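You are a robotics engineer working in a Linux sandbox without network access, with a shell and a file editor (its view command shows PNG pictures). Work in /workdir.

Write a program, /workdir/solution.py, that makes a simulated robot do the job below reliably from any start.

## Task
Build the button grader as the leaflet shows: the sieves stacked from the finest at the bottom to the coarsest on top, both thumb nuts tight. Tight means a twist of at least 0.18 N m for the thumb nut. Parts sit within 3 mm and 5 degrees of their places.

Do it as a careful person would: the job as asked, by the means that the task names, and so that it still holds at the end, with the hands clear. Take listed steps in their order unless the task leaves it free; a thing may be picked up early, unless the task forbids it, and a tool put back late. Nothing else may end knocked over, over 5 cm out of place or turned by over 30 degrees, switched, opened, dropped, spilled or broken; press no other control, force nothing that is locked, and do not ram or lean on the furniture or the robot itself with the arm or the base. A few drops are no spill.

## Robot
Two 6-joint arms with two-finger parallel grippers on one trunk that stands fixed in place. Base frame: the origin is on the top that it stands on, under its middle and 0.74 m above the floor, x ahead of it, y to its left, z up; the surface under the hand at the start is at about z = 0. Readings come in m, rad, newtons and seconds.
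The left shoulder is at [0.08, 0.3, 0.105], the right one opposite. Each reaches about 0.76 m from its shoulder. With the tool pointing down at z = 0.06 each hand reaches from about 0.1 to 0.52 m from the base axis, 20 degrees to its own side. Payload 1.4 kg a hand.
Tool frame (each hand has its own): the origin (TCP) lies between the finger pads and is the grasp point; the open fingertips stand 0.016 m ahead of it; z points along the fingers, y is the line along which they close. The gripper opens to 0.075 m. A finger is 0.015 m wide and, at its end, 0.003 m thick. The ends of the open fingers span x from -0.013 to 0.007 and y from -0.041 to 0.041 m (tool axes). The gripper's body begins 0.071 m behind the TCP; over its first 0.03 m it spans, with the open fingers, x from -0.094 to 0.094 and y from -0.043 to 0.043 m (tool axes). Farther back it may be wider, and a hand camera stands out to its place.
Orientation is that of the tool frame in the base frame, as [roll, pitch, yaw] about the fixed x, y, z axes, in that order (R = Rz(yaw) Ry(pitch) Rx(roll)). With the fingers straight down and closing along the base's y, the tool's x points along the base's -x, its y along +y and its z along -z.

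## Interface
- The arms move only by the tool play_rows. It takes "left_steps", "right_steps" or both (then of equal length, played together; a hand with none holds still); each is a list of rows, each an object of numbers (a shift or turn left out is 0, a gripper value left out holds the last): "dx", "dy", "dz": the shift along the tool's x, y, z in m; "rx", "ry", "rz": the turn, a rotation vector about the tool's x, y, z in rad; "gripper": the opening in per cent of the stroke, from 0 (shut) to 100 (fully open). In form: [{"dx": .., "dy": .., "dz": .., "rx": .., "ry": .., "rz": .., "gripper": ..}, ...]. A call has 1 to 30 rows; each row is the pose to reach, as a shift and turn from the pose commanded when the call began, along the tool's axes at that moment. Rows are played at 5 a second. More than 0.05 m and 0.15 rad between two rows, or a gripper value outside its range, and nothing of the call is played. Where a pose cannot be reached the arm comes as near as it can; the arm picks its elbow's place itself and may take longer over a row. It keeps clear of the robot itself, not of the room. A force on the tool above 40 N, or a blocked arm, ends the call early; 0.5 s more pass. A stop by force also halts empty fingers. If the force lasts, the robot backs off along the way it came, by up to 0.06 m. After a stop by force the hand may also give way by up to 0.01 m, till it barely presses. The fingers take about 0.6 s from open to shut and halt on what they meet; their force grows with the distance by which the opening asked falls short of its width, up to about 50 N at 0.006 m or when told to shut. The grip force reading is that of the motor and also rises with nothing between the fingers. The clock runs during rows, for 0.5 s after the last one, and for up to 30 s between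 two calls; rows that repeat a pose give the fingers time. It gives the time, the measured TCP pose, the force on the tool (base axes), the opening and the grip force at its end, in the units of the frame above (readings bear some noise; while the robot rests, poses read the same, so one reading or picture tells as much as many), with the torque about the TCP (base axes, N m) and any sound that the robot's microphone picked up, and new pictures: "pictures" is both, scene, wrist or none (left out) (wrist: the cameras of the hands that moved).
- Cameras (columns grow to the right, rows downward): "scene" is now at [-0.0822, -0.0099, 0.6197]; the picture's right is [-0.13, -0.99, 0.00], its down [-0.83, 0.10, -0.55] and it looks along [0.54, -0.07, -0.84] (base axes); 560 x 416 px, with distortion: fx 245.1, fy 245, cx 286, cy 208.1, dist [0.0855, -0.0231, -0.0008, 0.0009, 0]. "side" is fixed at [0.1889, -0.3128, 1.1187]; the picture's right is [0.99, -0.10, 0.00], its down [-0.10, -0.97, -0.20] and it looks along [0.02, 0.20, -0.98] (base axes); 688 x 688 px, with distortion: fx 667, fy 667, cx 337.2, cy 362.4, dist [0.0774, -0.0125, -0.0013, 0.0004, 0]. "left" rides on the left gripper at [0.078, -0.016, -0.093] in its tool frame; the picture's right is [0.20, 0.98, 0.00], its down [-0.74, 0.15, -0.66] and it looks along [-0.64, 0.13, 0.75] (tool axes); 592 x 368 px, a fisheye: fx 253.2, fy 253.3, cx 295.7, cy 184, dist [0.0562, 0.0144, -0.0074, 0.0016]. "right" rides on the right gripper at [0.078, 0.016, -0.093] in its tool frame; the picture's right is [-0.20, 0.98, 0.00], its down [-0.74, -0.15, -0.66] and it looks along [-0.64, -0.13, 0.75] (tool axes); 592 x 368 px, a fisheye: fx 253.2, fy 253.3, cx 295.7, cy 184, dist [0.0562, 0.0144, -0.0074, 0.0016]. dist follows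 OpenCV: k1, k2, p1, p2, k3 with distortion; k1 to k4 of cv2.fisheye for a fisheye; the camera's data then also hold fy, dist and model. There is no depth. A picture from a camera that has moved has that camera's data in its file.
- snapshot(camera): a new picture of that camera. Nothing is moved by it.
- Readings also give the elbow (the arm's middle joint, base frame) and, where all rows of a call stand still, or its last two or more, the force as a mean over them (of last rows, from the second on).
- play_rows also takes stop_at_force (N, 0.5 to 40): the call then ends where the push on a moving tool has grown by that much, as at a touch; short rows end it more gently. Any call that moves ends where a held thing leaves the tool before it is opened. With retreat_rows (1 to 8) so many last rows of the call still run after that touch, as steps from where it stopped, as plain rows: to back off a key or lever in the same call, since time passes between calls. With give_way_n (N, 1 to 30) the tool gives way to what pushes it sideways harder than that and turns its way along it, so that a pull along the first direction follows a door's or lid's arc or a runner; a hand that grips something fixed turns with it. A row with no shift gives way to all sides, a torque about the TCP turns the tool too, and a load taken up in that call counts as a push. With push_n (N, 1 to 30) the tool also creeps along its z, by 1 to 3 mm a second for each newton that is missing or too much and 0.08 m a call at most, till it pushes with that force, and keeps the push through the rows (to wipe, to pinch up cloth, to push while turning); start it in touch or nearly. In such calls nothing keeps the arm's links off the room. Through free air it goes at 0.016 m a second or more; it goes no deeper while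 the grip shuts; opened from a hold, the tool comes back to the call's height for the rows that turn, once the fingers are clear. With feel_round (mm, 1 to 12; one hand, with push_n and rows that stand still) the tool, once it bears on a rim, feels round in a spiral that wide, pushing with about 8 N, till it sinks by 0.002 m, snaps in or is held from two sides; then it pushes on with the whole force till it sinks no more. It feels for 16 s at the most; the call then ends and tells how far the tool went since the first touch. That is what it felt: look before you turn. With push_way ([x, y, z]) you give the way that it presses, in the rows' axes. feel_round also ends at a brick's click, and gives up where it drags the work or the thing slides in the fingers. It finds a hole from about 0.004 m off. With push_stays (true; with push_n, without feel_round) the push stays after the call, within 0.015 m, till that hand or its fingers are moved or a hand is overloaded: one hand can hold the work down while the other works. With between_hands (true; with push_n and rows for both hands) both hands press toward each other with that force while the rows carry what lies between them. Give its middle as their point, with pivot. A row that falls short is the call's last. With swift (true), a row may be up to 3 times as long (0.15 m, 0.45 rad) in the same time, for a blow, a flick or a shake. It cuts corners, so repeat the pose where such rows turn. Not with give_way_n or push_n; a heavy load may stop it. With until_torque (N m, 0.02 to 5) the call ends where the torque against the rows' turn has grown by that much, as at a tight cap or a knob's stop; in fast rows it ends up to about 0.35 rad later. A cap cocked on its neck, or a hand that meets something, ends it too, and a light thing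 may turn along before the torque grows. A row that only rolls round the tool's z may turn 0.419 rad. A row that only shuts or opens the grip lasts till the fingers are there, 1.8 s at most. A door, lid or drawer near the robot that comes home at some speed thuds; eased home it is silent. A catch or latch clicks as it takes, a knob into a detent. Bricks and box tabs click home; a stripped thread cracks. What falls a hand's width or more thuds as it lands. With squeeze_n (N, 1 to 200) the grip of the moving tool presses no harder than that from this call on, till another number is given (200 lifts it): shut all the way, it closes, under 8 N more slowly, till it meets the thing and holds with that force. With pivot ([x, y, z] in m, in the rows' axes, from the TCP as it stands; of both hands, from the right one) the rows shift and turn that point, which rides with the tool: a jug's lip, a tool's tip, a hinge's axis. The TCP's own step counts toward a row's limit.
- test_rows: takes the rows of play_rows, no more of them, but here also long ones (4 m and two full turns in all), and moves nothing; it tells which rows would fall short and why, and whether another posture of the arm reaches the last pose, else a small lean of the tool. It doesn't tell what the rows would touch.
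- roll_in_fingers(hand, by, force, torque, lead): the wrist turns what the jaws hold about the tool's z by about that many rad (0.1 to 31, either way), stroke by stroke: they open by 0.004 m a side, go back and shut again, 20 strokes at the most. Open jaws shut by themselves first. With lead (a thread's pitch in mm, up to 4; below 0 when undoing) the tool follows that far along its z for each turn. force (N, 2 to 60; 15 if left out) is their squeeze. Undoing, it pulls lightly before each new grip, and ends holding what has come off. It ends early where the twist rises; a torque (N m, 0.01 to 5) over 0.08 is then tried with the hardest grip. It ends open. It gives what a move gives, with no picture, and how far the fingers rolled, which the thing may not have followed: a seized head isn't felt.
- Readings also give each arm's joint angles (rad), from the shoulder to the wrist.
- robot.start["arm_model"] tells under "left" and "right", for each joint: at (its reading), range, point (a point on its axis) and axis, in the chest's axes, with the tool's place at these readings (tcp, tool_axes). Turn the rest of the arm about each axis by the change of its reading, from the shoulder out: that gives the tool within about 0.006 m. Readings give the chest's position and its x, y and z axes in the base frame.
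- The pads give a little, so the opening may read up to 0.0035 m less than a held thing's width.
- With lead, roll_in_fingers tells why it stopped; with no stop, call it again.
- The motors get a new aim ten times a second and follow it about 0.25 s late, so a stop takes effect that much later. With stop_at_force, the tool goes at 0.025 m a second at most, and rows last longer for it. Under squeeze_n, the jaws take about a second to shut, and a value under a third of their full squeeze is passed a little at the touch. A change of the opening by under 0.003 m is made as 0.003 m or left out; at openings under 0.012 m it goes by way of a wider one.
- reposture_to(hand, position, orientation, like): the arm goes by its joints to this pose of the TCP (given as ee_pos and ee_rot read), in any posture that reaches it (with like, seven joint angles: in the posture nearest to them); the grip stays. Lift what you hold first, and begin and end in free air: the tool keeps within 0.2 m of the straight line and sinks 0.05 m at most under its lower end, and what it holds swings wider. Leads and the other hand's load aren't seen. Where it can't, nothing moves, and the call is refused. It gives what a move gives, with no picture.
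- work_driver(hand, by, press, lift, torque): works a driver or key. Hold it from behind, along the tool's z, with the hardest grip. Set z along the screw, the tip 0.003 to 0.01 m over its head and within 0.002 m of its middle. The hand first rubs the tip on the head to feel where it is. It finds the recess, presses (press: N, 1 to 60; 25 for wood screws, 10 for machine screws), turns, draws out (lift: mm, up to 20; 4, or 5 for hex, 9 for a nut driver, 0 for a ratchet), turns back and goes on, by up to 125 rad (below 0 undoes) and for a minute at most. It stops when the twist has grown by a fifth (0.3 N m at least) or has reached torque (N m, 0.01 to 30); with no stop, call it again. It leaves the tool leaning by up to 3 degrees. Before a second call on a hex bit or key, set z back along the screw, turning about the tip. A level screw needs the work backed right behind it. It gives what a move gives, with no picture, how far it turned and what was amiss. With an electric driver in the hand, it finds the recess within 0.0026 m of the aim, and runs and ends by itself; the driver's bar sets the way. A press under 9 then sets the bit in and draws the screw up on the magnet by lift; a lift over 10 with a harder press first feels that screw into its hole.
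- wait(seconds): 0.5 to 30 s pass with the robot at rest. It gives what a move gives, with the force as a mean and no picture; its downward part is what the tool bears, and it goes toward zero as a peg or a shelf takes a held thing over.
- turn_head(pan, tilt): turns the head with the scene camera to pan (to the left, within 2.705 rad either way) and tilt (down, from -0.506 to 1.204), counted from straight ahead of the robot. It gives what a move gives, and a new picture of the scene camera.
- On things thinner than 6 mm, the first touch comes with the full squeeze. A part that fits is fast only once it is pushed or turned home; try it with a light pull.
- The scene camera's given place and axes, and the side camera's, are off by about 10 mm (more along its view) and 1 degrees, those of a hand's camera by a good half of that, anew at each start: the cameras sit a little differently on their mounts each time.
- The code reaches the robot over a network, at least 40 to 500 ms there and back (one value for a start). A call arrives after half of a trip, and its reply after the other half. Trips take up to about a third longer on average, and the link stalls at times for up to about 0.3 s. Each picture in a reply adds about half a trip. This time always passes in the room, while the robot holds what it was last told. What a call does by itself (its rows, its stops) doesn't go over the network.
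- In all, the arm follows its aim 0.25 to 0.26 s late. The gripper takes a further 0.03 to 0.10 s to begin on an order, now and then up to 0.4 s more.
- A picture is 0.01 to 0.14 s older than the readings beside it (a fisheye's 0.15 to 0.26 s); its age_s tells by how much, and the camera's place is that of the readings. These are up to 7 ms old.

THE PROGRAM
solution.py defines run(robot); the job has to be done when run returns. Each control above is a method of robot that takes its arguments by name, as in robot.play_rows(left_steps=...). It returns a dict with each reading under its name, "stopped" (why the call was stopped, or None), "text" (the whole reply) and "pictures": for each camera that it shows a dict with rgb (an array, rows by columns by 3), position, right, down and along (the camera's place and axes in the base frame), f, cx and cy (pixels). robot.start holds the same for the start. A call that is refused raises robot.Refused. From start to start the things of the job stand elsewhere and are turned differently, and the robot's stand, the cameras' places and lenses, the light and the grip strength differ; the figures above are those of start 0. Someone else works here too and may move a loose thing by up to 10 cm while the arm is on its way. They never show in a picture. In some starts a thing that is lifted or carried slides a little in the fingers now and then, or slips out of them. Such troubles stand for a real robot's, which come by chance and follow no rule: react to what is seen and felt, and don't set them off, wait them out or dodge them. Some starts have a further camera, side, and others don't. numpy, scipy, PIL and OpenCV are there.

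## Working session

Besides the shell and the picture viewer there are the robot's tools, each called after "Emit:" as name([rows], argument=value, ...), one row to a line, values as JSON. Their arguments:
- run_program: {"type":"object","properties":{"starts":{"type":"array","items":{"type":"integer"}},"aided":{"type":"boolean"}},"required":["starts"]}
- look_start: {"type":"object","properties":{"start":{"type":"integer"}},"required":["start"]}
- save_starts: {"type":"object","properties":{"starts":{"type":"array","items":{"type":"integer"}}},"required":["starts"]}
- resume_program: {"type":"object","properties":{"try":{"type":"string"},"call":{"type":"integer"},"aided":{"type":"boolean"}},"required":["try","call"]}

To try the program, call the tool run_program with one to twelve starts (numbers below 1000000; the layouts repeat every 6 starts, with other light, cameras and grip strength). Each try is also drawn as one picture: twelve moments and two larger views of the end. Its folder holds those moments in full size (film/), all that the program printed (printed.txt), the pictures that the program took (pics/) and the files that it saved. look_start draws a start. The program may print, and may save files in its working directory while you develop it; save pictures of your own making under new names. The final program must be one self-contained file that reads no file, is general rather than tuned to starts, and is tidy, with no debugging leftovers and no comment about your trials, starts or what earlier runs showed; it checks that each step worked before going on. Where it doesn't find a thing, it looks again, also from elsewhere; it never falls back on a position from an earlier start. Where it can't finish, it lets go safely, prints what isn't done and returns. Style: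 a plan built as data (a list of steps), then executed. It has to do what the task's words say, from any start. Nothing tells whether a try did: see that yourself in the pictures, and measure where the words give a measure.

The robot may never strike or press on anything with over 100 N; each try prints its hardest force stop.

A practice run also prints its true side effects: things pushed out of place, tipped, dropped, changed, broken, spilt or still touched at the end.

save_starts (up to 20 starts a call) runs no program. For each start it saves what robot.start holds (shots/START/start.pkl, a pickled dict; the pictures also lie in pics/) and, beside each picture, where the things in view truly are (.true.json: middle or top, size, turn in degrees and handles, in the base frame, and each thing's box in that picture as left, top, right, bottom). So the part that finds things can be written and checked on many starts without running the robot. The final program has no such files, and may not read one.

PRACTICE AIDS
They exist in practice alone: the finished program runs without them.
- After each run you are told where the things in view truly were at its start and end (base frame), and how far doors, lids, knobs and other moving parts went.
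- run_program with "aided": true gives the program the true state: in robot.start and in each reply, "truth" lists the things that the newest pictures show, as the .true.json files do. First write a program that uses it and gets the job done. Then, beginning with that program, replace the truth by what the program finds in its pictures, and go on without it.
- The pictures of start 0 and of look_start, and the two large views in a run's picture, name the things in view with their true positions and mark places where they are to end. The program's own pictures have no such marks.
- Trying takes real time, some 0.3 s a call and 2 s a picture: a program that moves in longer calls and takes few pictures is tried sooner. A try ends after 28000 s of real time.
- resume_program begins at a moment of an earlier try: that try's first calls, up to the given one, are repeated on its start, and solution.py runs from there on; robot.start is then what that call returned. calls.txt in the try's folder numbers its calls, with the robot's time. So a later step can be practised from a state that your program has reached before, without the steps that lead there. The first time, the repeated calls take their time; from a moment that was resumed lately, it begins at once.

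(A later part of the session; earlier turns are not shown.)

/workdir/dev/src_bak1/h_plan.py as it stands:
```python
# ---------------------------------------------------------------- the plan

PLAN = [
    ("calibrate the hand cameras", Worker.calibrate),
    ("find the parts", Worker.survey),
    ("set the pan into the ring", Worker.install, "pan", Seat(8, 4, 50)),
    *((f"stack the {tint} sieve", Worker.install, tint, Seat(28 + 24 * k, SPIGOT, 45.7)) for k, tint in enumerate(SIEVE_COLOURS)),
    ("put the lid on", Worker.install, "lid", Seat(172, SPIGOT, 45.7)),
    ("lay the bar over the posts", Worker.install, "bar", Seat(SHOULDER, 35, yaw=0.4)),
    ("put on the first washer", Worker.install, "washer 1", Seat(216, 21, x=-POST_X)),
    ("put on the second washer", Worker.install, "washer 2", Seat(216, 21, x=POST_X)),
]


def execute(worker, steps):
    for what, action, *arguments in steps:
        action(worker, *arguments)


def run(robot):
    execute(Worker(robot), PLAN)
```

```bash
cd /workdir && ls && wc -l src/*.py && cat build.sh && cat src/h_plan.py
```

```text
__pycache__
build.sh
dev
lg.sh
mont.py
pics
runs
shots
solution.py
src
start0
view
xb.sh
  138 src/a_geom.py
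  266 src/b_arm.py
  148 src/c_shapes.py
  118 src/d_view.py
  440 src/e_scene.py
  156 src/f_space.py
  508 src/g_work.py
   45 src/h_plan.py
 1819 total
#!/bin/sh
# usage: build.sh            -> final solution
#        build.sh "dict(...)" -> with the development harness
cd /workdir
cat src/*.py > solution.py
if [ -n "$1" ]; then printf '\nCONFIG = %s\n' "$1" >> solution.py; cat dev/harness.py $2 >> solution.py; fi
python3 -m py_compile solution.py
# ---------------------------------------------------------------- the plan

TRIES = 7
STUDS = {"left": POST_X, "right": -POST_X}
NUT_SEATS = {side: Seat(226, 8, sweep=60, x=x) for side, x in STUDS.items()}
PLAN = [
    *((f"calibrate the {side} camera", Worker.calibrate, side) for side in HANDS),
    ("find the parts", Worker.survey),
    ("set the pan into the ring", Worker.install, "pan", Seat(8.7, 4), Worker.nest),
    *((f"stack the {tint} sieve", Worker.install, tint, Seat(28.7 + 24 * k, SPIGOT, 45.7, 5), Worker.nest)
      for k, tint in enumerate(SIEVE_COLOURS)),
    ("put the lid on", Worker.install, "lid", Seat(172.7, SPIGOT, 45.7, 5), Worker.nest),
    ("put the bar over the studs", Worker.install, "bar", Seat(SHOULDER, STUD_TOP - SHOULDER), Worker.slip_on),
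    *((f"put the {side} washer on", Worker.install, f"{side} washer", Seat(216, STUD_TOP - 216, x=x), Worker.slip_on)
      for side, x in STUDS.items()),
    *((f"start the {side} nut", Worker.install, f"{side} nut", seat, Worker.start_nut) for side, seat in NUT_SEATS.items()),
    *((f"tighten the {side} nut", Worker.tighten, f"{side} nut", seat) for side, seat in NUT_SEATS.items()),
    ("take the hands clear", Worker.retire),
]


def attempt(worker, what, action, *arguments):
    """Carry out one step, with fresh tries where it goes wrong; tells whether it is done."""
    for worker.failures in range(TRIES):
        try:
            if worker.failures:
                worker.recover()
            action(worker, *arguments)
            return True
        except (Trouble, worker.robot.Refused) as trouble:
            print(f"Trying to {what}: {trouble}.")
    return False


def execute(worker, plan):
    for done, step in enumerate(plan):
        if not attempt(worker, *step):
            attempt(worker, "let go safely", Worker.retire)
            print("Not done: " + "; ".join(what for what, *_ in plan[done:]) + ".")
            return
    print("The grader is built.")


def run(robot):
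    execute(Worker(robot), PLAN)
```

```bash
cd /workdir && cat src/g_work.py
```

```text
# ---------------------------------------------------------------- the work

PAD = np.array([-0.5, 0.0, 12.0]) * MM
HOVER = 60 * MM
PITCH = 1.25 * MM
TIGHT = 0.3


class Hold:
    """How a kind of part is gripped: where, how wide open, how hard, and what the opening then reads; in mm and N."""

    def __init__(self, height, opening, width, squeeze=200, rim=0.0, along=(0,)):
        self.opening, self.width, self.squeeze = opening * MM, np.array(width) * MM, squeeze
        self.spots = [np.array([x, y, height]) * MM for x in along for y in {rim, -rim}]
        self.centred = not rim

    def grips(self):
        return [(tilt, tool_pose(spot, 0.0, tilt) @ pose(-PAD)) for spot in self.spots for tilt in np.arange(15, 51, 5) * DEG]

    def fits(self, opening):
        return self.width[0] < opening < self.width[1]


HOLDS = {PAN: Hold(15, 24, (1.5, 9), rim=48.5), LID: Hold(18, 46, (19, 28)), BAR: Hold(8.5, 50, (23, 31), along=(0, -20, -40)),
         WASHER: Hold(7.5, 44, (17, 26), squeeze=8), NUT: Hold(9.5, 52, (27, 35)),
         **{shape: Hold(19, 24, (1.5, 9), rim=48.5) for shape in SIEVES.values()}}


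class Seat:
    """Where a part belongs on the base and how it goes in; in mm and degrees.

    It slides in by depth. Its edge that leads lies so far from its middle; it leans toward that edge.
    A part that is screwed on is first turned by sweep."""

    def __init__(self, height, depth, edge=0.0, lean=0.0, sweep=0.0, x=0.0):
        self.local = flat(x * MM, 0.0, height * MM)
        self.depth, self.edge, self.lean, self.sweep = depth, edge * MM, lean * DEG, sweep * DEG

    def at(self, yaw, height=0.0, way=np.zeros(3)):
        """The part with its leading edge, which lies the given way, at a height in mm."""
        edge, lean = self.edge * way, turn(self.lean * np.cross(UP, way))
        return self.local @ pose(edge + height * MM * UP, lean) @ flat(*-edge, yaw)

    def stages(self, yaw, way):
        return [self.at(yaw, self.depth + 25, way), self.at(yaw - self.sweep / 2, self.depth / 2, way), self.at(yaw - self.sweep)]


class Worker:
    def __init__(self, robot):
        self.robot, self.body = robot, Body(robot)
        self.arms = self.body.arms
        self.scene = Scene(self.arms)
        self.space = Space(self.scene)
        self.things, self.base = self.scene.things, self.scene.base
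        self.body.on_move = self.scene.moved
        self.homes = {}
        self.failures = 0

    # ---- moving

    def other(self, arm):
        return self.arms[HANDS[1 - HANDS.index(arm.name)]]

    def go(self, arm, target, opening=None):
        goal, room = arm.reach(target)
        if room < -2 * DEG:
            raise Trouble(f"the {arm.name} hand cannot reach that far")
        path = self.space.route(arm, goal, max(arm.opening, opening or 0.0))
        self.body.follow(arm, path, 0.7 if arm.held else 1.0, opening)
        if self.body.stopped:
            raise Trouble(f"the {arm.name} arm was stopped: {self.body.stopped}")

    def park(self, arm):
        if np.abs(arm.joints - arm.rest).max() > 5 * DEG:
            self.go(arm, arm.chain.forward(arm.rest))

    def rise(self, arm, by):
        self.body.line(arm, raised(arm.tool, by))

    def vantage(self, arm, point, distance, across=None, tilts=(-10, 0, 10, 20, 30, 40)):
        """A tool pose from which the hand's camera has a point in the open part of its picture, or None.

        If a heading is given, the view runs across it as far as it can."""
        natural = np.arctan2(*(point[:2] - arm.chain.foot)[::-1])
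        sight = arm.mount[:3, 3] + distance * np.array([-np.sin(24 * DEG), 0, np.cos(24 * DEG)])
        tilt, turned = np.array(list(itertools.product(tilts, range(-75, 76, 15)))).T * DEG
        poses = [tool_pose(point, natural + a, b) @ pose(-sight) for a, b in zip(turned, tilt)]
        merit = self.space.merit(arm, poses, FULL_OPENING)
        liking = merit - 0.8 * np.abs(tilt - tilt[0]) - (0.6 * np.abs(turned) if across is None else np.abs(np.cos(natural + turned - across)))
        best = np.argmax(np.where(merit > 1.4, liking, -np.inf))
        return poses[best] if merit[best] > 1.4 else None

    # ---- looking

    def snap(self, name):
        return self.body.take(self.robot.snapshot(camera=name))["pictures"][name]

    def look(self, *names, things=None, search=False):
        """Update the things, or everything, from new pictures; gives each thing's best score."""
        self.body.take(self.robot.wait(seconds=0.5))
        self.scene.drift()
        scores = {}
        for name in names:
            view = self.scene.view(name, self.snap(name))
            if search:
                self.scene.balance(view)
            for thing, score in (self.scene.observe(view, things) if things else self.scene.inspect(view, search)).items():
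                scores[thing] = max(score, scores.get(thing, 0.0))
        return scores

    def calibrate(self, name):
        arm = self.arms[name]
        self.body.line(arm, tool_pose(np.r_[arm.chain.foot + (0.3, 0), 0.3], 0.0, 45 * DEG), 1.0)
        for heading in (0.0, -0.3, 0.3, 0.6):
            self.go(arm, tool_pose(np.r_[arm.chain.foot + (0.34, 0), 0.36], heading * arm.side, 85 * DEG))
            supports = []
            for opening in (FULL_OPENING, 0.04):
                self.body.grip(arm, opening)
                self.body.take(self.robot.wait(seconds=0.5))
                supports.append(self.scene.calibrate(name, self.snap(name)))
            self.note("fingers", *supports)
            if min(supports) > 0.8:
                return
        raise Trouble(f"the {name} camera does not show its fingers clearly")

    def tour(self):
        """Visit places all over the table with the hand cameras, and yield after each look."""
        for reach, bearings, distance in ((0.3, (-50, 0, 45), 0.26), (0.17, (-60, 30), 0.22), (0.42, (-35, 0, 30), 0.22),
                                          (0.28, (-80, -25, 20, 75), 0.2)):
            for bearing, arm in itertools.product(bearings, self.arms.values()):
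                if bearing < -30 and self.other(arm).tool[1, 3] * arm.side > -0.25:
                    self.park(self.other(arm))
                a = bearing * arm.side * DEG
                target = self.vantage(arm, np.r_[arm.chain.foot + reach * np.array([np.cos(a), np.sin(a)]), 0.0], distance)
                if target is not None and not arm.held:
                    self.go(arm, target, FULL_OPENING)
                    self.look(arm.name, search=True)
                    yield

    def survey(self):
        self.body.take(self.robot.turn_head(pan=0.0, tilt=1.0))
        self.look("scene", search=True)
        if not self.base.known:
            raise Trouble("the base is not in view")
        for count, _ in enumerate(self.tour()):
            if count >= 5 and all(thing.known for thing in self.things.values()):
                break
        self.scene.sort_pairs()

    def find(self, thing):
        if not thing.known:
            self.look("scene", search=True)
        if not thing.known and not any(thing.known for _ in self.tour()):
            raise Trouble(f"the {thing.name} is nowhere to be seen")

    def watch(self, arm, *names):
        """Look at the held part, which may have slid in the fingers, and at what is built."""
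        thing = arm.held
        for doubt in (0.5, 3.0, 8.0):
            if not HOLDS[thing.shape].fits(arm.opening):
                break
            thing.loosen(spread(doubt, doubt, doubt, doubt / 4 * bool(thing.shape.period)))
            if self.look(arm.name, *names, things=self.scene.built()).get(thing, 0.0) > FOUND:
                return
        raise Trouble(f"the {thing.name} is no longer seen in the fingers")

    def witness(self, arm, point):
        """Bring the other hand's camera to see a point of the base from the side; gives the cameras that then help."""
        helper = self.other(arm)
        for distance in (0.2, 0.24, 0.29):
            target = self.vantage(helper, apply(self.base.pose, point), distance, heading_of(arm.tool), (45, 35, 55, 25, 65))
            if target is not None:
                self.go(helper, target, FULL_OPENING)
                return [helper.name]
        return ["scene"]

    # ---- taking

    def best_turn(self, arm, thing, poses_at, outmost):
        """The merit and the best turn of a part's axes, given the tool poses needed for each turn."""
        yaws = np.arange(0, 2 * np.pi, thing.shape.period or 15 * DEG)
        poses = np.array([poses_at(yaw) for yaw in yaws])
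        T = poses[:, poses.shape[1] // 2]
        turned = wrap(heading_of(T) - np.arctan2(*(T[:, :2, 3] - arm.chain.foot).T[::-1]))
        merit, some = np.full(len(yaws), -9.0), np.abs(turned) < 110 * DEG
        found = self.space.merit(arm, poses[some].reshape(-1, 4, 4), HOLDS[thing.shape].opening, thing, True, outmost)
        found = found.reshape(some.sum(), poses.shape[1]).min(1)
        merit[some] = np.where(found > 0, found - 0.15 * np.abs(turned[some]), -9.0)
        merit += 0.05 * self.failures * self.space.random.normal(size=len(yaws))
        return merit.max(), yaws[merit.argmax()]

    def choose(self, thing, seat):
        """The best arm and grip, and the turns of the part's axes where it is taken and where it is put."""
        best, lying, base, way = (0.0, None), thing.pose, self.base.pose, self.inward(seat)
        outmost = max(LEAFLET_SIDE, apply(lying, thing.shape.corners)[:, 0].max() + 0.01)
        for arm in self.arms.values():
            for tilt, grip in HOLDS[thing.shape].grips():
                take, first = self.best_turn(arm, thing, lambda yaw: [
                    raised(lying @ flat(0, 0, 0, yaw) @ grip, lift) for lift in (0.0, HOVER)], outmost)
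                put, last = self.best_turn(arm, thing, lambda yaw: [
                    base @ stage @ grip for stage in seat.stages(yaw, way)], outmost)
                worth = take + 1.5 * put - 0.5 * abs(tilt - 27 * DEG) - 4 * abs(grip[0, 3]) + 2 * arm.side * lying[1, 3]
                best = max(best, (worth, (arm, grip, first, last)), key=lambda b: b[0])
        if best[1] is None:
            raise Trouble(f"no hand can bring the {thing.name} to its place")
        self.note("chose", best[0], best[1][0].name, lean_of(best[1][1]) / DEG, twist_of(pose(best[1][1][:3, 3])))
        return best[1]

    def confirm(self, arm, thing):
        """See that a part still lies where the hand is bound for."""
        before = thing.pose
        thing.loosen(spread(1.0, 0, 0, 0.5 * bool(thing.shape.period)))
        if self.look(arm.name).get(thing, 0.0) < FOUND:
            self.scene.lose(thing)
        if not thing.known or norm(thing.pose[:3, 3] - before[:3, 3]) > 0.02:
            raise Trouble(f"the {thing.name} is no longer where it was")

    def pick(self, thing, seat):
        """Take a part; gives the arm, and the turn at which the part is to be put."""
        hold = HOLDS[thing.shape]
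        self.find(self.base)
        self.find(thing)
        arm, grip, yaw, final = self.choose(thing, seat)
        thing.hang_on(thing.parent, yaw)
        self.park(self.other(arm))
        self.go(arm, raised(thing.pose @ grip, HOVER), hold.opening)
        self.confirm(arm, thing)
        self.body.line(arm, raised(thing.pose @ grip, thing.shape.height - apply(grip, PAD)[2] + 14 * MM))
        self.confirm(arm, thing)
        self.body.line(arm, thing.pose @ grip)
        self.confirm(arm, thing)
        self.body.settle(arm, thing.pose @ grip, spread(1.0, 1.0, 1.2, 1.5), point=PAD)
        self.body.grip(arm, 0.0, hold.squeeze)
        if not hold.fits(arm.opening):
            self.body.grip(arm, hold.opening)
            raise Trouble(f"the fingers missed the {thing.name}")
        if thing.parent is Ground:
            self.homes[thing] = flat(*thing.pose[:2, 3], 0.0, yaw_of(thing.pose))
        arm.held = thing
        thing.hang_on(self.scene.hands[arm.name])
        thing.loosen(spread(2.0, 0.7, 2.0, 1.5) if hold.centred else spread(4.0, 2.0, 2.5, 0.0))
        if hold.centred:
            square = inverse(grip)[:3, :3]
            lean = turn_of(square.T @ thing.local[:3, :3])[1]
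            thing.expect(pose(thing.local[:3, 3] * (1, 0, 1), square @ turn((0, lean, 0))), np.array([1, 0.4 * MM, 1, 0.5 * DEG, 1, 0.3 * DEG]))
        self.rise(arm, HOVER)
        self.watch(arm)
        return arm, final

    # ---- placing

    def astray(self, seat):
        """How far the part that a seat rests on lies from the base's axis."""
        lower = [thing.local[:3, 3] for thing in self.scene.known()
                 if thing.parent is self.base and thing.local[2, 3] < seat.local[2, 3] - 12 * MM]
        return max(lower, key=lambda p: p[2], default=np.zeros(3)) * (1, 1, 0)

    def inward(self, seat):
        """The way in which a part's play in its seat takes it toward the base's axis."""
        return unit((0, 0.2 * MM, 0) - self.astray(seat))

    def line_up(self, arm, goal, point, within, *names):
        """Look and nudge by turns, till the held part rests at its goal; the point of it counts most."""
        for rounds in range(12):
            self.watch(arm, *names)
            target, spot = goal() @ inverse(arm.held.local), apply(arm.held.local, point)
            miss = arm.miss(target, spot)[0]
            self.note("hover", miss)
            if close(miss, within * max(1.0, 0.4 + rounds / 8)):
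                return
            if close(miss, 2 * within + spread(2.0, 2.0, 0.0, 1.0)):
                self.body.settle(arm, target, 0.8 * within, 2, spot)
            else:
                self.carry(arm, goal())
        raise Trouble(f"the {arm.held.name} cannot be lined up with its place")

    def fetch(self, arm, goal):
        """Bring the held part by a clear way to a pose, and see that it is still held."""
        self.go(arm, goal @ inverse(arm.held.local))
        self.watch(arm)

    def carry(self, arm, goal, speed=0.3, **options):
        """Move the held part straight to a pose."""
        self.body.line(arm, goal @ inverse(arm.held.local), speed, **options)

    def sink(self, arm, depth):
        self.body.follow(arm, [arm.joints - depth * arm.arc()[0]], 0.1, free=False)

    def height_in(self, thing, seat):
        return (inverse(self.base.pose @ seat.local) @ thing.pose)[2, 3]

    def let_go(self, arm, opening):
        thing = arm.held
        self.body.grip(arm, opening)
        arm.held = None
        thing.hang_on(self.base)

    def sits(self, thing, place, *names):
        """See whether a part that has been let go lies level and low in its place."""
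        place = place @ flat(0, 0, 0, yaw_of(thing.local))
        thing.put(self.base, place, spread(2.5, 2.5, 2.5, 1.0 * bool(thing.shape.period)))
        self.base.loosen(spread(0.7, 0.0, 0.0, 0.3))
        score = self.look(*names, things=self.scene.built()).get(thing, 0.0)
        off = thing.local[:3, 3] - place[:3, 3]
        proud = off[2] + min(thing.shape.radius, 0.05) * lean_of(thing.local)
        self.note("sits", off / MM, lean_of(thing.local) / DEG, proud / MM, score)
        if score < FOUND:
            self.scene.lose(thing)
            raise Trouble(f"the {thing.name} is not seen in its place")
        if proud > 2.5 * MM or norm(off[:2]) > (2.6 + self.failures) * MM:
            return False
        thing.expect(shifted(place, off * (1, 1, 0)), spread(5.0, 0.1, 0.1, 5.0))
        return True

    def leave(self, arm, seat, *names):
        """Let go of a part in its seat, see that it sits there, and lift the hand clear."""
        thing = arm.held
        self.let_go(arm, min(arm.opening + 8 * MM, HOLDS[thing.shape].opening))
        seated = self.sits(thing, seat.local, arm.name, *names)
        self.body.grip(arm, HOLDS[thing.shape].opening - 4 * MM)
        self.rise(arm, 30 * MM)
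        if not seated:
            raise Trouble(f"the {thing.name} does not sit right")

    def nest(self, arm, yaw, seat):
        """Set the held part in low edge first, draw it against the wall there, and let the far edge drop in."""
        way, play = self.inward(seat), 1.6 * MM * bool(seat.lean)
        edge = turn((0, 0, -yaw)) @ (seat.edge * way)

        def goal(height, drawn):
            return self.base.pose @ shifted(seat.at(yaw, height, way), self.astray(seat) + drawn * way)

        self.fetch(arm, goal(seat.depth + 25, 0.0))
        self.carry(arm, goal(seat.depth + 4, -play))
        self.line_up(arm, lambda: goal(seat.depth + 4, -play), edge, spread(1.2, 2.0, 1.5, 4.0))
        self.sink(arm, self.height_in(arm.held, seat) - seat.edge * np.sin(seat.lean) - 1 * MM)
        self.note("down", miss_of(arm.held.pose, goal(1.0, -play), edge))
        drawn = goal(0.5, max(play, -self.astray(seat) @ way))
        self.body.settle(arm, drawn @ inverse(arm.held.local), spread(0.8, 1.5, 2.0, 4.0), 5, apply(arm.held.local, edge))
        self.note("drawn", miss_of(arm.held.pose, drawn, edge))
        self.leave(arm, seat)

    def slip_on(self, arm, yaw, seat):
        """Line the held part's holes up with the studs, try them, and slide it down."""
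        thing, holes = arm.held, np.outer((-1, 1), (POST_X * MM * (arm.held.shape is BAR), 0, 0))
        within = spread(0.8, 2.0, 0.8, 0.4) * (1, 1, 1, 3, 1, 1) if thing.shape is BAR else spread(0.8, 2.0, 2.5, 6.0)
        self.fetch(arm, self.base.pose @ seat.at(yaw, seat.depth + 25))
        cameras = self.witness(arm, seat.at(yaw, seat.depth)[:3, 3])
        for aside in np.vstack([np.zeros((2, 3)), circle(0.9 * MM, 0.0, 5)[[0, 2, 4, 1, 3]]]):
            def goal():
                return shifted(self.base.pose @ shifted(seat.at(yaw, seat.depth), aside), 4 * MM * arm.arc()[1])

            self.carry(arm, goal())
            self.line_up(arm, goal, np.zeros(3), within, *cameras)
            self.sink(arm, self.height_in(thing, seat) - (seat.depth - 7) * MM)
            self.watch(arm, *cameras)
            highest = apply(inverse(self.base.pose @ seat.local) @ thing.pose, holes)[:, 2].max()
            self.note("tried", highest / MM - seat.depth, list(np.round(arm.lag / DEG, 2)))
            if highest < (seat.depth - 1.8) * MM:
                self.carry(arm, self.base.pose @ seat.at(yaw, -1.0), 0.12, free=False, stop_at_force=25)
                return self.leave(arm, seat, *cameras)
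            self.sink(arm, -6 * MM)
        raise Trouble(f"the {thing.name} does not go over its stud")

    def start_nut(self, arm, yaw, seat):
        """Press the held nut on its stud and turn it till the thread has caught."""
        nut, cameras = arm.held, []

        def goal():
            return shifted(self.base.pose @ seat.at(yaw, seat.depth + 3), 4 * MM * arm.arc()[1])

        self.fetch(arm, self.base.pose @ seat.at(yaw, seat.depth + 25))
        for _ in range(4):
            self.carry(arm, goal())
            self.line_up(arm, goal, np.zeros(3), spread(1.0, 2.2, 2.0, 8.0), *cameras)
            self.sink(arm, self.height_in(nut, seat) - (seat.depth + 1) * MM)
            self.twirl(arm, nut, seat.sweep, 0.6, press=4 * MM)
            self.watch(arm, *cameras)
            self.note("started", self.height_in(nut, seat) / MM, lean_of(nut.pose) / DEG)
            if self.height_in(nut, seat) < (seat.depth + 1.5) * MM:
                self.let_go(arm, HOLDS[NUT].opening)
                if not self.sits(nut, seat.at(0.0, seat.depth), arm.name):
                    raise Trouble(f"the {nut.name} does not sit on its thread")
                return self.rise(arm, 25 * MM)
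            self.twirl(arm, nut, -seat.sweep, 0.8)
            self.rise(arm, 8 * MM)
            cameras = cameras or self.witness(arm, seat.at(yaw, seat.depth)[:3, 3])
        raise Trouble(f"the {nut.name} does not catch its thread")

    # ---- screwing

    def twirl(self, arm, nut, angle, speed, press=0.0, **options):
        """Turn the tool clockwise about a nut's axis."""
        start = raised(arm.tool, -press)
        angles = np.linspace(0, -angle, int(2 + abs(angle) / 0.1))
        self.body.trace(arm, [about(nut.pose[:3, 3], a) @ start for a in angles], speed, free=False, **options)

    def widest_stroke(self, nut, seat):
        """The arm, its grip, and the first and last heading of the widest clear turn about a nut in its seat."""
        best, hold, spot = (0.0, None), HOLDS[NUT], (self.base.pose @ seat.local)[:3, 3]
        for arm in self.arms.values():
            headings = np.arctan2(*(spot[:2] - arm.chain.foot)[::-1]) + np.arange(65, -66, -5) * DEG
            for tilt, grip in hold.grips():
                poses = [raised(flat(*spot, heading) @ grip, lift) for heading in headings for lift in (0.0, seat.depth * MM)]
                clear = self.space.merit(arm, poses, hold.opening, nut, True).reshape(-1, 2).min(1) > 1.3
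                for first, last in np.flatnonzero(np.diff(np.r_[0, clear, 0])).reshape(-1, 2):
                    worth = headings[first] - headings[last - 1] - 1.2 * abs(tilt - 30 * DEG) - norm(spot[:2] - arm.chain.foot)
                    above = raised(flat(*spot, (headings[first] + headings[last - 1]) / 2) @ grip, (seat.depth + 25) * MM)
                    if arm.reach(above)[1] > 2 * DEG:
                        best = max(best, (worth + 0.6, (arm, grip, headings[first], headings[last - 1])), key=lambda b: b[0])
        if best[1] is None:
            raise Trouble(f"no hand can turn the {nut.name}")
        self.note("stroke", best[1][0].name, 180 - lean_of(best[1][1]) / DEG, best[1][2] / DEG, best[1][3] / DEG)
        return best[1]

    def tighten(self, name, seat):
        """Turn a nut down stroke by stroke, till it twice in a row withstands the torque at its seat."""
        nut, hold = self.things[name], HOLDS[NUT]
        arm, grip, first, last = self.widest_stroke(nut, seat)

        def grasp(heading):
            return flat(*nut.pose[:3, 3], heading) @ grip

        def swing(heading):
            now = heading + wrap(heading_of(arm.tool) - heading)
            self.body.trace(arm, [grasp(h) for h in np.linspace(now, heading, int(2 + abs(heading - now) / 0.1))], 1.3)

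        self.park(self.other(arm))
        self.go(arm, raised(grasp((first + last) / 2), 22 * MM), hold.opening)
        self.track(arm, nut, seat)
        self.body.line(arm, grasp((first + last) / 2))
        stops, turned = 0, 0.0
        while stops < 2 or self.height_in(nut, seat) > 2 * MM:
            if stops > 4 or turned > 1.6 * 2 * np.pi * seat.depth * MM / PITCH:
                raise Trouble(f"the {nut.name} does not come tight at its seat")
            swing(first)
            self.track(arm, nut, seat)
            self.body.settle(arm, grasp(first), spread(1.3, 1.8, 2.5, 5.0), 3, PAD)
            self.body.grip(arm, 0.0, hold.squeeze)
            if not hold.fits(arm.opening):
                self.body.grip(arm, hold.opening)
                raise Trouble(f"the fingers missed the {nut.name}")
            before = heading_of(arm.tool)
            self.twirl(arm, nut, first - last, 0.4 if stops else 1.0, until_torque=TIGHT)
            stops = stops + 1 if self.body.stopped else 0
            angle = wrap(before - heading_of(arm.tool))
            self.note("turned", angle / DEG, arm.torque * 100, arm.force, self.height_in(nut, seat) / MM)
            turned += angle
            nut.nominal = raised(nut.nominal, -PITCH * angle / (2 * np.pi))
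            self.body.grip(arm, hold.opening)
        swing((first + last) / 2)
        self.rise(arm, 28 * MM)

    def track(self, arm, nut, seat):
        """See how far down its stud a nut is."""
        nut.loosen(spread(0.3, 0.3, 0.3, 0.0))
        nut.expect(seat.at(yaw_of(nut.local)), spread(0.3, 100.0, 0.3, 5.0))
        self.base.loosen(spread(0.3, 0.0, 0.0, 0.2))
        for _ in range(2):
            if self.look(arm.name, things=self.scene.built()).get(nut, 0.0) > FOUND:
                return
            nut.loosen(spread(2.0, 2.0, 0.0, 0.0))
        raise Trouble(f"the {nut.name} is not seen on its stud")

    def install(self, name, seat, method):
        method(self, *self.pick(self.things[name], seat), seat)

    # ---- when something has gone wrong

    def put_back(self, arm):
        """Set the held part down where it was taken from the table."""
        thing, hold = arm.held, HOLDS[arm.held.shape]
        grip = inverse(thing.local)
        upright = tool_pose(grip[:3, 3], heading_of(grip), np.clip(np.pi - lean_of(grip), 15 * DEG, 50 * DEG))
        sunk = apply(upright @ thing.local, thing.shape.corners)[:, 2].min()

        def spot(yaw, lift):
            return raised(self.homes[thing] @ flat(0, 0, 0, yaw) @ upright, lift - sunk)

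        yaw = self.best_turn(arm, thing, lambda yaw: [spot(yaw, 0.0), spot(yaw, HOVER)], Space.WALL_X)[1]
        self.park(self.other(arm))
        self.go(arm, spot(yaw, HOVER))
        self.body.line(arm, spot(yaw, -1.5 * MM), 0.3, free=False)
        self.body.grip(arm, hold.opening)
        arm.held = None
        thing.put(Ground, flat(*thing.pose[:2, 3], 0.0, yaw_of(thing.pose)), spread(4.0, 0.1, 0.1, 3.0 * bool(thing.shape.period)))
        self.rise(arm, HOVER)

    def recover(self):
        """Get both hands empty and clear."""
        for arm in self.arms.values():
            if arm.held and not HOLDS[arm.held.shape].fits(arm.opening):
                self.scene.lose(arm.held)
                arm.held = None
            if self.space.gauge(arm, arm.joints[None], arm.opening)[0][0] < Space.MARGIN / 2:
                self.rise(arm, 40 * MM)
            if arm.held:
                self.put_back(arm)

    def retire(self):
        self.recover()
        for arm in self.arms.values():
            self.park(arm)

    def note(self, *what):
        pass
```

```bash
cd /workdir && cat src/a_geom.py src/b_arm.py
```

```text
import itertools

import cv2
import numpy as np
from scipy.spatial.distance import cdist
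from scipy.spatial.transform import Rotation

MM = 1e-3
DEG = np.pi / 180
HANDS = ("left", "right")
UP = np.array([0.0, 0.0, 1.0])


class Trouble(Exception):
    """A step did not work."""


# ---------------------------------------------------------------- geometry

def pose(position=(0, 0, 0), rotation=None):
    T = np.eye(4)
    T[:3, 3] = position
    if rotation is not None:
        T[:3, :3] = rotation
    return T


def turn(vector):
    return cv2.Rodrigues(np.array(vector, float))[0]


def turn_of(R):
    return Rotation.from_matrix(R).as_rotvec()


def twist(x):
    return pose(x[:3], turn(x[3:6]))


def twist_of(T):
    return np.r_[T[:3, 3], turn_of(T[:3, :3])]


def inverse(T):
    return pose(-T[:3, :3].T @ T[:3, 3], T[:3, :3].T)


def adjoint(T):
    R = T[:3, :3]
    return np.block([[R, np.cross(T[:3, 3], R.T).T], [np.zeros((3, 3)), R]])


def apply(T, points):
    return np.asarray(points) @ T[:3, :3].T + T[:3, 3]


def shifted(T, by):
    return pose(by) @ T


def raised(T, by):
    return shifted(T, by * UP)


def flat(x, y, z=0.0, yaw=0.0):
    return pose((x, y, z), turn((0, 0, yaw)))


def yaw_of(T):
    return np.arctan2(T[1, 0] - T[0, 1], T[0, 0] + T[1, 1])


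def heading_of(T):
    """The way in which tool poses point, from the line along which their fingers close."""
    return np.arctan2(-T[..., 0, 1], T[..., 1, 1])


def lean_of(T):
    return np.arccos(np.clip(T[2, 2], -1, 1))


def wrap(angle, period=2 * np.pi):
    return (angle + period / 2) % period - period / 2


def norm(v):
    return np.sqrt((np.asarray(v) ** 2).sum(-1))


def unit(v):
    return v / (norm(v)[..., None] + 1e-12)


def nearest_rotation(M):
    u, _, vt = np.linalg.svd(M)
    return u @ vt


def tool_pose(position, yaw, tilt):
    """Fingers down and leaning by tilt toward the heading yaw; they close along a level line."""
    return pose(position, turn((0, 0, yaw)) @ turn((0, -tilt, 0)) @ np.diag([-1.0, 1.0, -1.0]))


def circle(radius, z, count, phase=0.0):
    a = phase + np.arange(count) * 2 * np.pi / count
    return np.stack([radius * np.cos(a), radius * np.sin(a), np.full(count, z)], 1)


def between(a, b, count):
    return np.linspace(np.asarray(a, float), np.asarray(b, float), count)



def spread(shift, lift, lean, yaw):
    """Deviations or tolerances of a pose, from mm and degrees."""
    return np.array([shift * MM, shift * MM, lift * MM, lean * DEG, lean * DEG, yaw * DEG])


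def miss_of(T, target, point=(0, 0, 0)):
    """The shift of a point of a pose, and the turn, that lead to a target."""
    return np.r_[apply(target, point) - apply(T, point), turn_of(target[:3, :3] @ T[:3, :3].T)]


def close(miss, within):
    share = np.abs(miss) / within
    return max(norm(share[:2]), share[2], norm(share[3:5]), share[5]) < 1


def straight(start, target):
    x = twist_of(inverse(start) @ target)
    return [start @ twist(x * t) for t in np.linspace(0, 1, int(2 + norm(x[:3]) / 0.015 + norm(x[3:]) / 0.1))[1:]]


def about(point, yaw):
    """A turn about the upright line through a point."""
    return flat(*point[:2], 0.0, yaw) @ flat(-point[0], -point[1])


# ---------------------------------------------------------------- the arms

JOINTS = [0, 1, 3, 4, 5, 6]
FRICTION_LAG = np.array([0.4, 0.85, 0.95, 1.3, 1.05, 0.7]) * DEG
BACKLASH = np.array([0.17, 0.0, 0.0, 0.0, 0.0, 0.0]) * DEG
SCATTER = np.array([0.2, 0.2, 0.45, 0.1, 0.1, 0.1]) * DEG
FULL_OPENING = 0.075


class Chain:
    """Kinematics of one arm, for many postures at once."""

    def __init__(self, model, chest):
        self.home = np.array(model["at"])[JOINTS]
        self.low, self.high = np.array(model["range"])[JOINTS].T
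        self.points = apply(chest, np.array(model["point"])[JOINTS])
        self.axes = unit(np.array(model["axis"])[JOINTS] @ chest[:3, :3].T)
        self.tool = chest @ pose(model["tcp"], nearest_rotation(np.array(model["tool_axes"]).T))
        self.cross = np.array([np.cross(np.eye(3), a) for a in self.axes])
        self.foot = self.points[0, :2]

    def links(self, q):
        q = np.atleast_2d(q) - self.home
        frames, T = [], np.eye(4)
        for j, K in enumerate(self.cross):
            R = np.eye(3) + np.sin(q[:, j, None, None]) * K + (1 - np.cos(q[:, j, None, None])) * (K @ K)
            step = np.zeros((len(q), 4, 4))
            step[:, :3, :3], step[:, :3, 3], step[:, 3, 3] = R, self.points[j] - R @ self.points[j], 1
            T = T @ step
            frames.append(T)
        return np.stack(frames, 1)

    def forward(self, q):
        T = self.links(q)[:, 5] @ self.tool
        return T[0] if np.ndim(q) == 1 else T

    def jacobian(self, q):
        """Tool poses, and the TCP's shift and turn (base axes) per joint."""
        L = self.links(q)
        T = L[:, 5] @ self.tool
        axes = np.einsum("njab,jb->nja", L[:, :, :3, :3], self.axes)
        points = np.einsum("njab,jb->nja", L[:, :, :3, :3], self.points) + L[:, :, :3, 3]
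        return T, np.concatenate([np.cross(axes, T[:, None, :3, 3] - points), axes], 2).transpose(0, 2, 1)

    def seed(self, T):
        away = T[:, :2, 3] - self.foot
        heading = np.arctan2(away[:, 1], away[:, 0])
        q = np.tile([0.0, 0.2, 1.5, 1.1, np.pi / 2, 0.0], (len(T), 1))
        q[:, 0] = heading * np.sign(self.axes[0, 2])
        roll = wrap(heading_of(T) - heading)
        q[:, 5] = np.clip(roll * np.sign(self.axes[5, 2]), -2.0, 2.0)
        return q

    def solve(self, targets, seed=None):
        """Joint angles for tool poses, and how far inside the joints' ranges each lies (below 0: out of reach)."""
        T = np.reshape(targets, (-1, 4, 4))
        q = self.seed(T) if seed is None else np.tile(seed, (len(T), 1))
        weight = np.r_[1, 1, 1, 0.25, 0.25, 0.25]
        for _ in range(25):
            F, J = self.jacobian(q)
            error = np.hstack([T[:, :3, 3] - F[:, :3, 3], turn_of(T[:, :3, :3] @ F[:, :3, :3].transpose(0, 2, 1))])
            error, J = error * weight, J * weight[:, None]
            if np.abs(error).max() < 1e-6:
                break
            Jt = J.transpose(0, 2, 1)
            step = np.linalg.solve(Jt @ J + 1e-5 * np.eye(6), Jt @ error[..., None])[..., 0]
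            q = np.clip(q + step / np.maximum(1, np.abs(step).max(1, keepdims=True) / 0.4), self.low - 0.3, self.high + 0.3)
        room = np.where(norm(error) < 2e-4, np.minimum(q - self.low, self.high - q).min(1), -1.0)
        return (q[0], room[0]) if np.ndim(targets) == 2 else (q, room)


class Arm:
    """One arm: its readings, its calibration, and rows that make up for the joints' friction."""

    def __init__(self, name, start):
        self.name = name
        self.side = 1 if name == "left" else -1
        self.chain = Chain(start["arm_model"][name], pose(start["chest position"], np.array(start["chest axes"]).T))
        self.offset = np.zeros(6)
        self.play = np.zeros(6)
        self.slack = np.zeros(6)
        self.lag = np.zeros(6)
        self.vigour = np.ones(6)
        along, right = unit(np.array([-0.643, 0.133 * self.side, 0.754])), np.array([0.203 * self.side, 0.979, 0.0])
        self.mount = pose((0.0775, -0.016 * self.side, -0.0935),
                          nearest_rotation(np.column_stack([right, np.cross(along, right), along])))
        self.rest = self.chain.solve(tool_pose(np.r_[self.chain.foot + (0.2, 0.15 * self.side), 0.24], 0.6 * self.side, 30 * DEG))[0]
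        self.held = None
        self.motors = None
        self.read(start)

    def read(self, reply):
        name = self.name
        T = pose(reply[name + "_ee_pos"], Rotation.from_euler("xyz", reply[name + "_ee_rot"]).as_matrix())
        self.motors = self.chain.solve(T, np.array(reply[name + "_joint angles"])[JOINTS])[0]
        self.opening = reply[name + "_opening"]
        self.force = np.array(reply[name + "_wrist_force"])
        self.torque = np.array(reply[name + "_torque"])

    @property
    def error(self):
        return self.offset + self.play + self.slack

    @property
    def joints(self):
        return self.motors + self.error

    @property
    def tool(self):
        return self.chain.forward(self.joints)

    def reach(self, targets, near=False):
        """True joint angles for tool poses, and the room that the motors have left there."""
        q, room = self.chain.solve(targets, self.joints if near else None)
        motors = q - self.error
        return q, np.where(room > -1, np.minimum(motors - self.chain.low, self.chain.high - motors).min(-1), -1.0)

    def arc(self):
        """The shoulder or the elbow, whichever lowers the tool more steeply: its turn and the tool's shift for each metre up."""
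        J = self.chain.jacobian(self.joints)[1][0]
        joint = min((1, 2), key=lambda j: norm(J[:2, j]) / abs(J[2, j]) + 0.1 * j)
        return np.eye(6)[joint] / J[2, joint], J[:3, joint] / J[2, joint]

    def miss(self, target, point):
        """The way from a point of the tool to its target, and each joint's effect on that point.

        Height is counted along the arc, on which the tool sinks most truly, and lean about the held part's axes."""
        T, J = (a[0] for a in self.chain.jacobian(self.joints))
        J[:3] += np.cross(J[3:].T, T[:3, :3] @ point).T
        axes = np.eye(6)
        axes[:2, 2] = -self.arc()[1][:2]
        if self.held:
            axes[3:, 3:] = turn((0, 0, -yaw_of(self.held.pose)))
        return axes @ miss_of(T, target, point), axes @ J

    def aims(self, path):
        """Motor aims that lead each joint along the path by its backlash and its friction lag."""
        aims, lag, slack, last = [], self.lag, self.slack, self.joints
        for q in path:
            way = np.where(np.abs(q - last) > 0.06 * DEG, np.sign(q - last), 0)
            lag = np.where(way == 0, lag, way * np.maximum(FRICTION_LAG, way * lag))
            slack = np.where(way == 0, slack, -way * BACKLASH)
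            last = np.where(way == 0, last, q)
            aims.append(np.clip(last - self.offset - self.play - slack + lag, self.chain.low + 0.002, self.chain.high - 0.002))
        return np.array(aims)

    def recentre(self, path):
        """After a move through free air each joint trails by its friction; any more is sag, which is discounted."""
        way = np.zeros(6)
        for q in path:
            way = np.where(np.abs(path[-1] - q) > 1.5 * DEG, np.sign(path[-1] - q), way)
        self.slack = np.where(way == 0, self.slack, -way * BACKLASH)
        self.lag = np.where(way == 0, np.clip(self.lag, -1.3 * FRICTION_LAG, 1.3 * FRICTION_LAG),
                            0.4 * self.lag + 0.6 * way * FRICTION_LAG)

    def rows(self, aims, opening):
        start = inverse(self.chain.forward(self.motors + self.lag))
        rows = [dict(zip(("dx", "dy", "dz", "rx", "ry", "rz"), map(float, twist_of(start @ T))))
                for T in self.chain.forward(aims)]
        return rows if opening is None else [dict(row, gripper=float(100 * opening / FULL_OPENING)) for row in rows]

    def spans(self, path):
        """The length of each leg of a joint path, in rows at full speed."""
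        T = self.chain.forward(np.asarray(path))
        angles = norm(turn_of(T[1:, :3, :3] @ T[:-1, :3, :3].transpose(0, 2, 1)))
        return np.max([norm(np.diff(T[:, :3, 3], axis=0)) / 0.032, angles / 0.095,
                       np.abs(np.diff(path, axis=0)).max(1) / 0.12], axis=0)

    def timed(self, path, speed=1.0):
        """A joint path cut into rows, eased in and out."""
        path = np.vstack([self.joints, path])
        fine = np.vstack([between(a, b, 9)[:-1] for a, b in zip(path, path[1:])] + [path[-1]])
        length = np.r_[0, np.cumsum(self.spans(fine) + 1e-9)] / speed
        count = int(np.ceil(length[-1] + min(2.0, 2 * length[-1])))
        pace = np.minimum(1.0, (1 + np.minimum(np.arange(count), np.arange(count)[::-1])) / 3)
        at = np.cumsum(pace) / pace.sum() * length[-1]
        return np.stack([np.interp(at, length, fine[:, j]) for j in range(6)], 1)


class Body:
    """The robot: plays joint paths and keeps the readings."""

    def __init__(self, robot):
        self.robot = robot
        self.arms = {name: Arm(name, robot.start) for name in HANDS}
        self.on_move = None
        self.stopped = None

    def take(self, reply, aims=None):
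        self.stopped = reply.get("stopped") or next((reply[key] for key in reply if "out of reach" in key), None)
        for name, arm in self.arms.items():
            if name + "_ee_pos" not in reply:
                continue
            before, aim = arm.motors, arm.motors + arm.lag
            arm.read(reply)
            travel, driven = np.abs(arm.motors - before), aims is not None and name in aims
            if driven:
                aim = aims[name][-1]
                travel = np.maximum(travel, np.ptp(aims[name], axis=0) - 3 * FRICTION_LAG)
            arm.lag = np.zeros(6) if driven and self.stopped else aim - arm.motors
            arm.slack = np.clip(arm.slack + before - arm.motors, -BACKLASH, BACKLASH)
            if self.on_move:
                self.on_move(arm, travel)
        return reply

    def send(self, arm, rows, aims, **options):
        self.take(self.robot.play_rows(**{arm.name + "_steps": rows}, **options), {arm.name: aims})

    def play(self, arm, aims, opening=None, **options):
        """Play motor aims in as many calls as they need."""
        aims = np.vstack([arm.motors + arm.lag, aims])
        aims = np.vstack([between(a, b, int(2 + span / 1.45))[1:] for a, b, span in zip(aims, aims[1:], arm.spans(aims))])
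        for part in np.array_split(aims, -(-len(aims) // 30)):
            self.send(arm, arm.rows(part, opening), part, **options)
            if self.stopped:
                break

    def follow(self, arm, path, speed=1.0, opening=None, free=True, **options):
        steps = np.vstack([arm.joints, arm.timed(path, speed)])
        self.play(arm, arm.aims(steps[1:]), opening, **options)
        if free and not self.stopped:
            arm.recentre(steps)

    def grip(self, arm, opening, squeeze=200):
        """Unload all joints, then work the fingers."""
        aims = between(arm.motors + arm.lag, arm.motors, 4)[[1, 2, 3, 3, 3, 3]]
        self.send(arm, arm.rows(aims[:4], None) + arm.rows(aims[4:], opening), aims, squeeze_n=squeeze)

    def trace(self, arm, poses, speed=0.5, **options):
        """Move the tool through poses that lie close together."""
        path, room = arm.reach(np.array(poses), near=True)
        if room.min() < -2 * DEG:
            raise Trouble(f"the {arm.name} hand cannot reach that far")
        self.follow(arm, path, speed, **options)

    def line(self, arm, target, speed=0.5, **options):
        self.trace(arm, straight(arm.tool, target), speed, **options)

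    def nudge(self, arm, target, point, within, vigour):
        """Jog the few joints that best cancel a small miss past their friction, and leave all joints unloaded."""
        miss, J = arm.miss(target, point)
        miss, J, best = miss / within, J / within[:, None], (np.inf, None)
        for count in range(1, 7):
            for some in map(list, itertools.combinations(range(6), count)):
                step, doubt = np.zeros(6), (J[:, some] ** 2).sum(0)
                step[some] = np.linalg.solve(J[:, some].T @ J[:, some] + np.diag(0.03 * doubt), J[:, some].T @ miss)
                cost = ((J @ step - miss) ** 2).sum() + 0.5 * doubt @ (SCATTER[some] ** 2 + 0.06 * step[some] ** 2)
                best = min(best, (cost, step), key=lambda b: b[0])
        way, start = np.sign(best[1]), arm.motors
        step = best[1] + np.abs(way) * (arm.slack + way * BACKLASH)
        size = np.abs(step) / FRICTION_LAG
        jog = size + vigour * np.interp(size, (0, 0.16, 0.7, 2.0), (1.4, 1.85, 1.85, 1.5))
        moves = way * FRICTION_LAG * np.array([0 * size, jog, size + np.clip(size - 1, 0, 1), size])
        self.play(arm, np.clip(start + moves, arm.chain.low, arm.chain.high))
        short = size - (arm.motors - start) * way / FRICTION_LAG
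        return np.where(way == 0, vigour, np.clip(vigour + 0.4 * short, 0.6, 1.8))

    def settle(self, arm, target, within, tries=5, point=(0, 0, 0)):
        """Nudge until a point of the tool rests at its target; tells whether it does."""
        point = np.array(point, float)
        for _ in range(tries):
            if close(arm.miss(target, point)[0], within):
                return True
            arm.vigour = self.nudge(arm, target, point, within, 0.8 * arm.vigour + 0.2)
        return close(arm.miss(target, point)[0], within)
```

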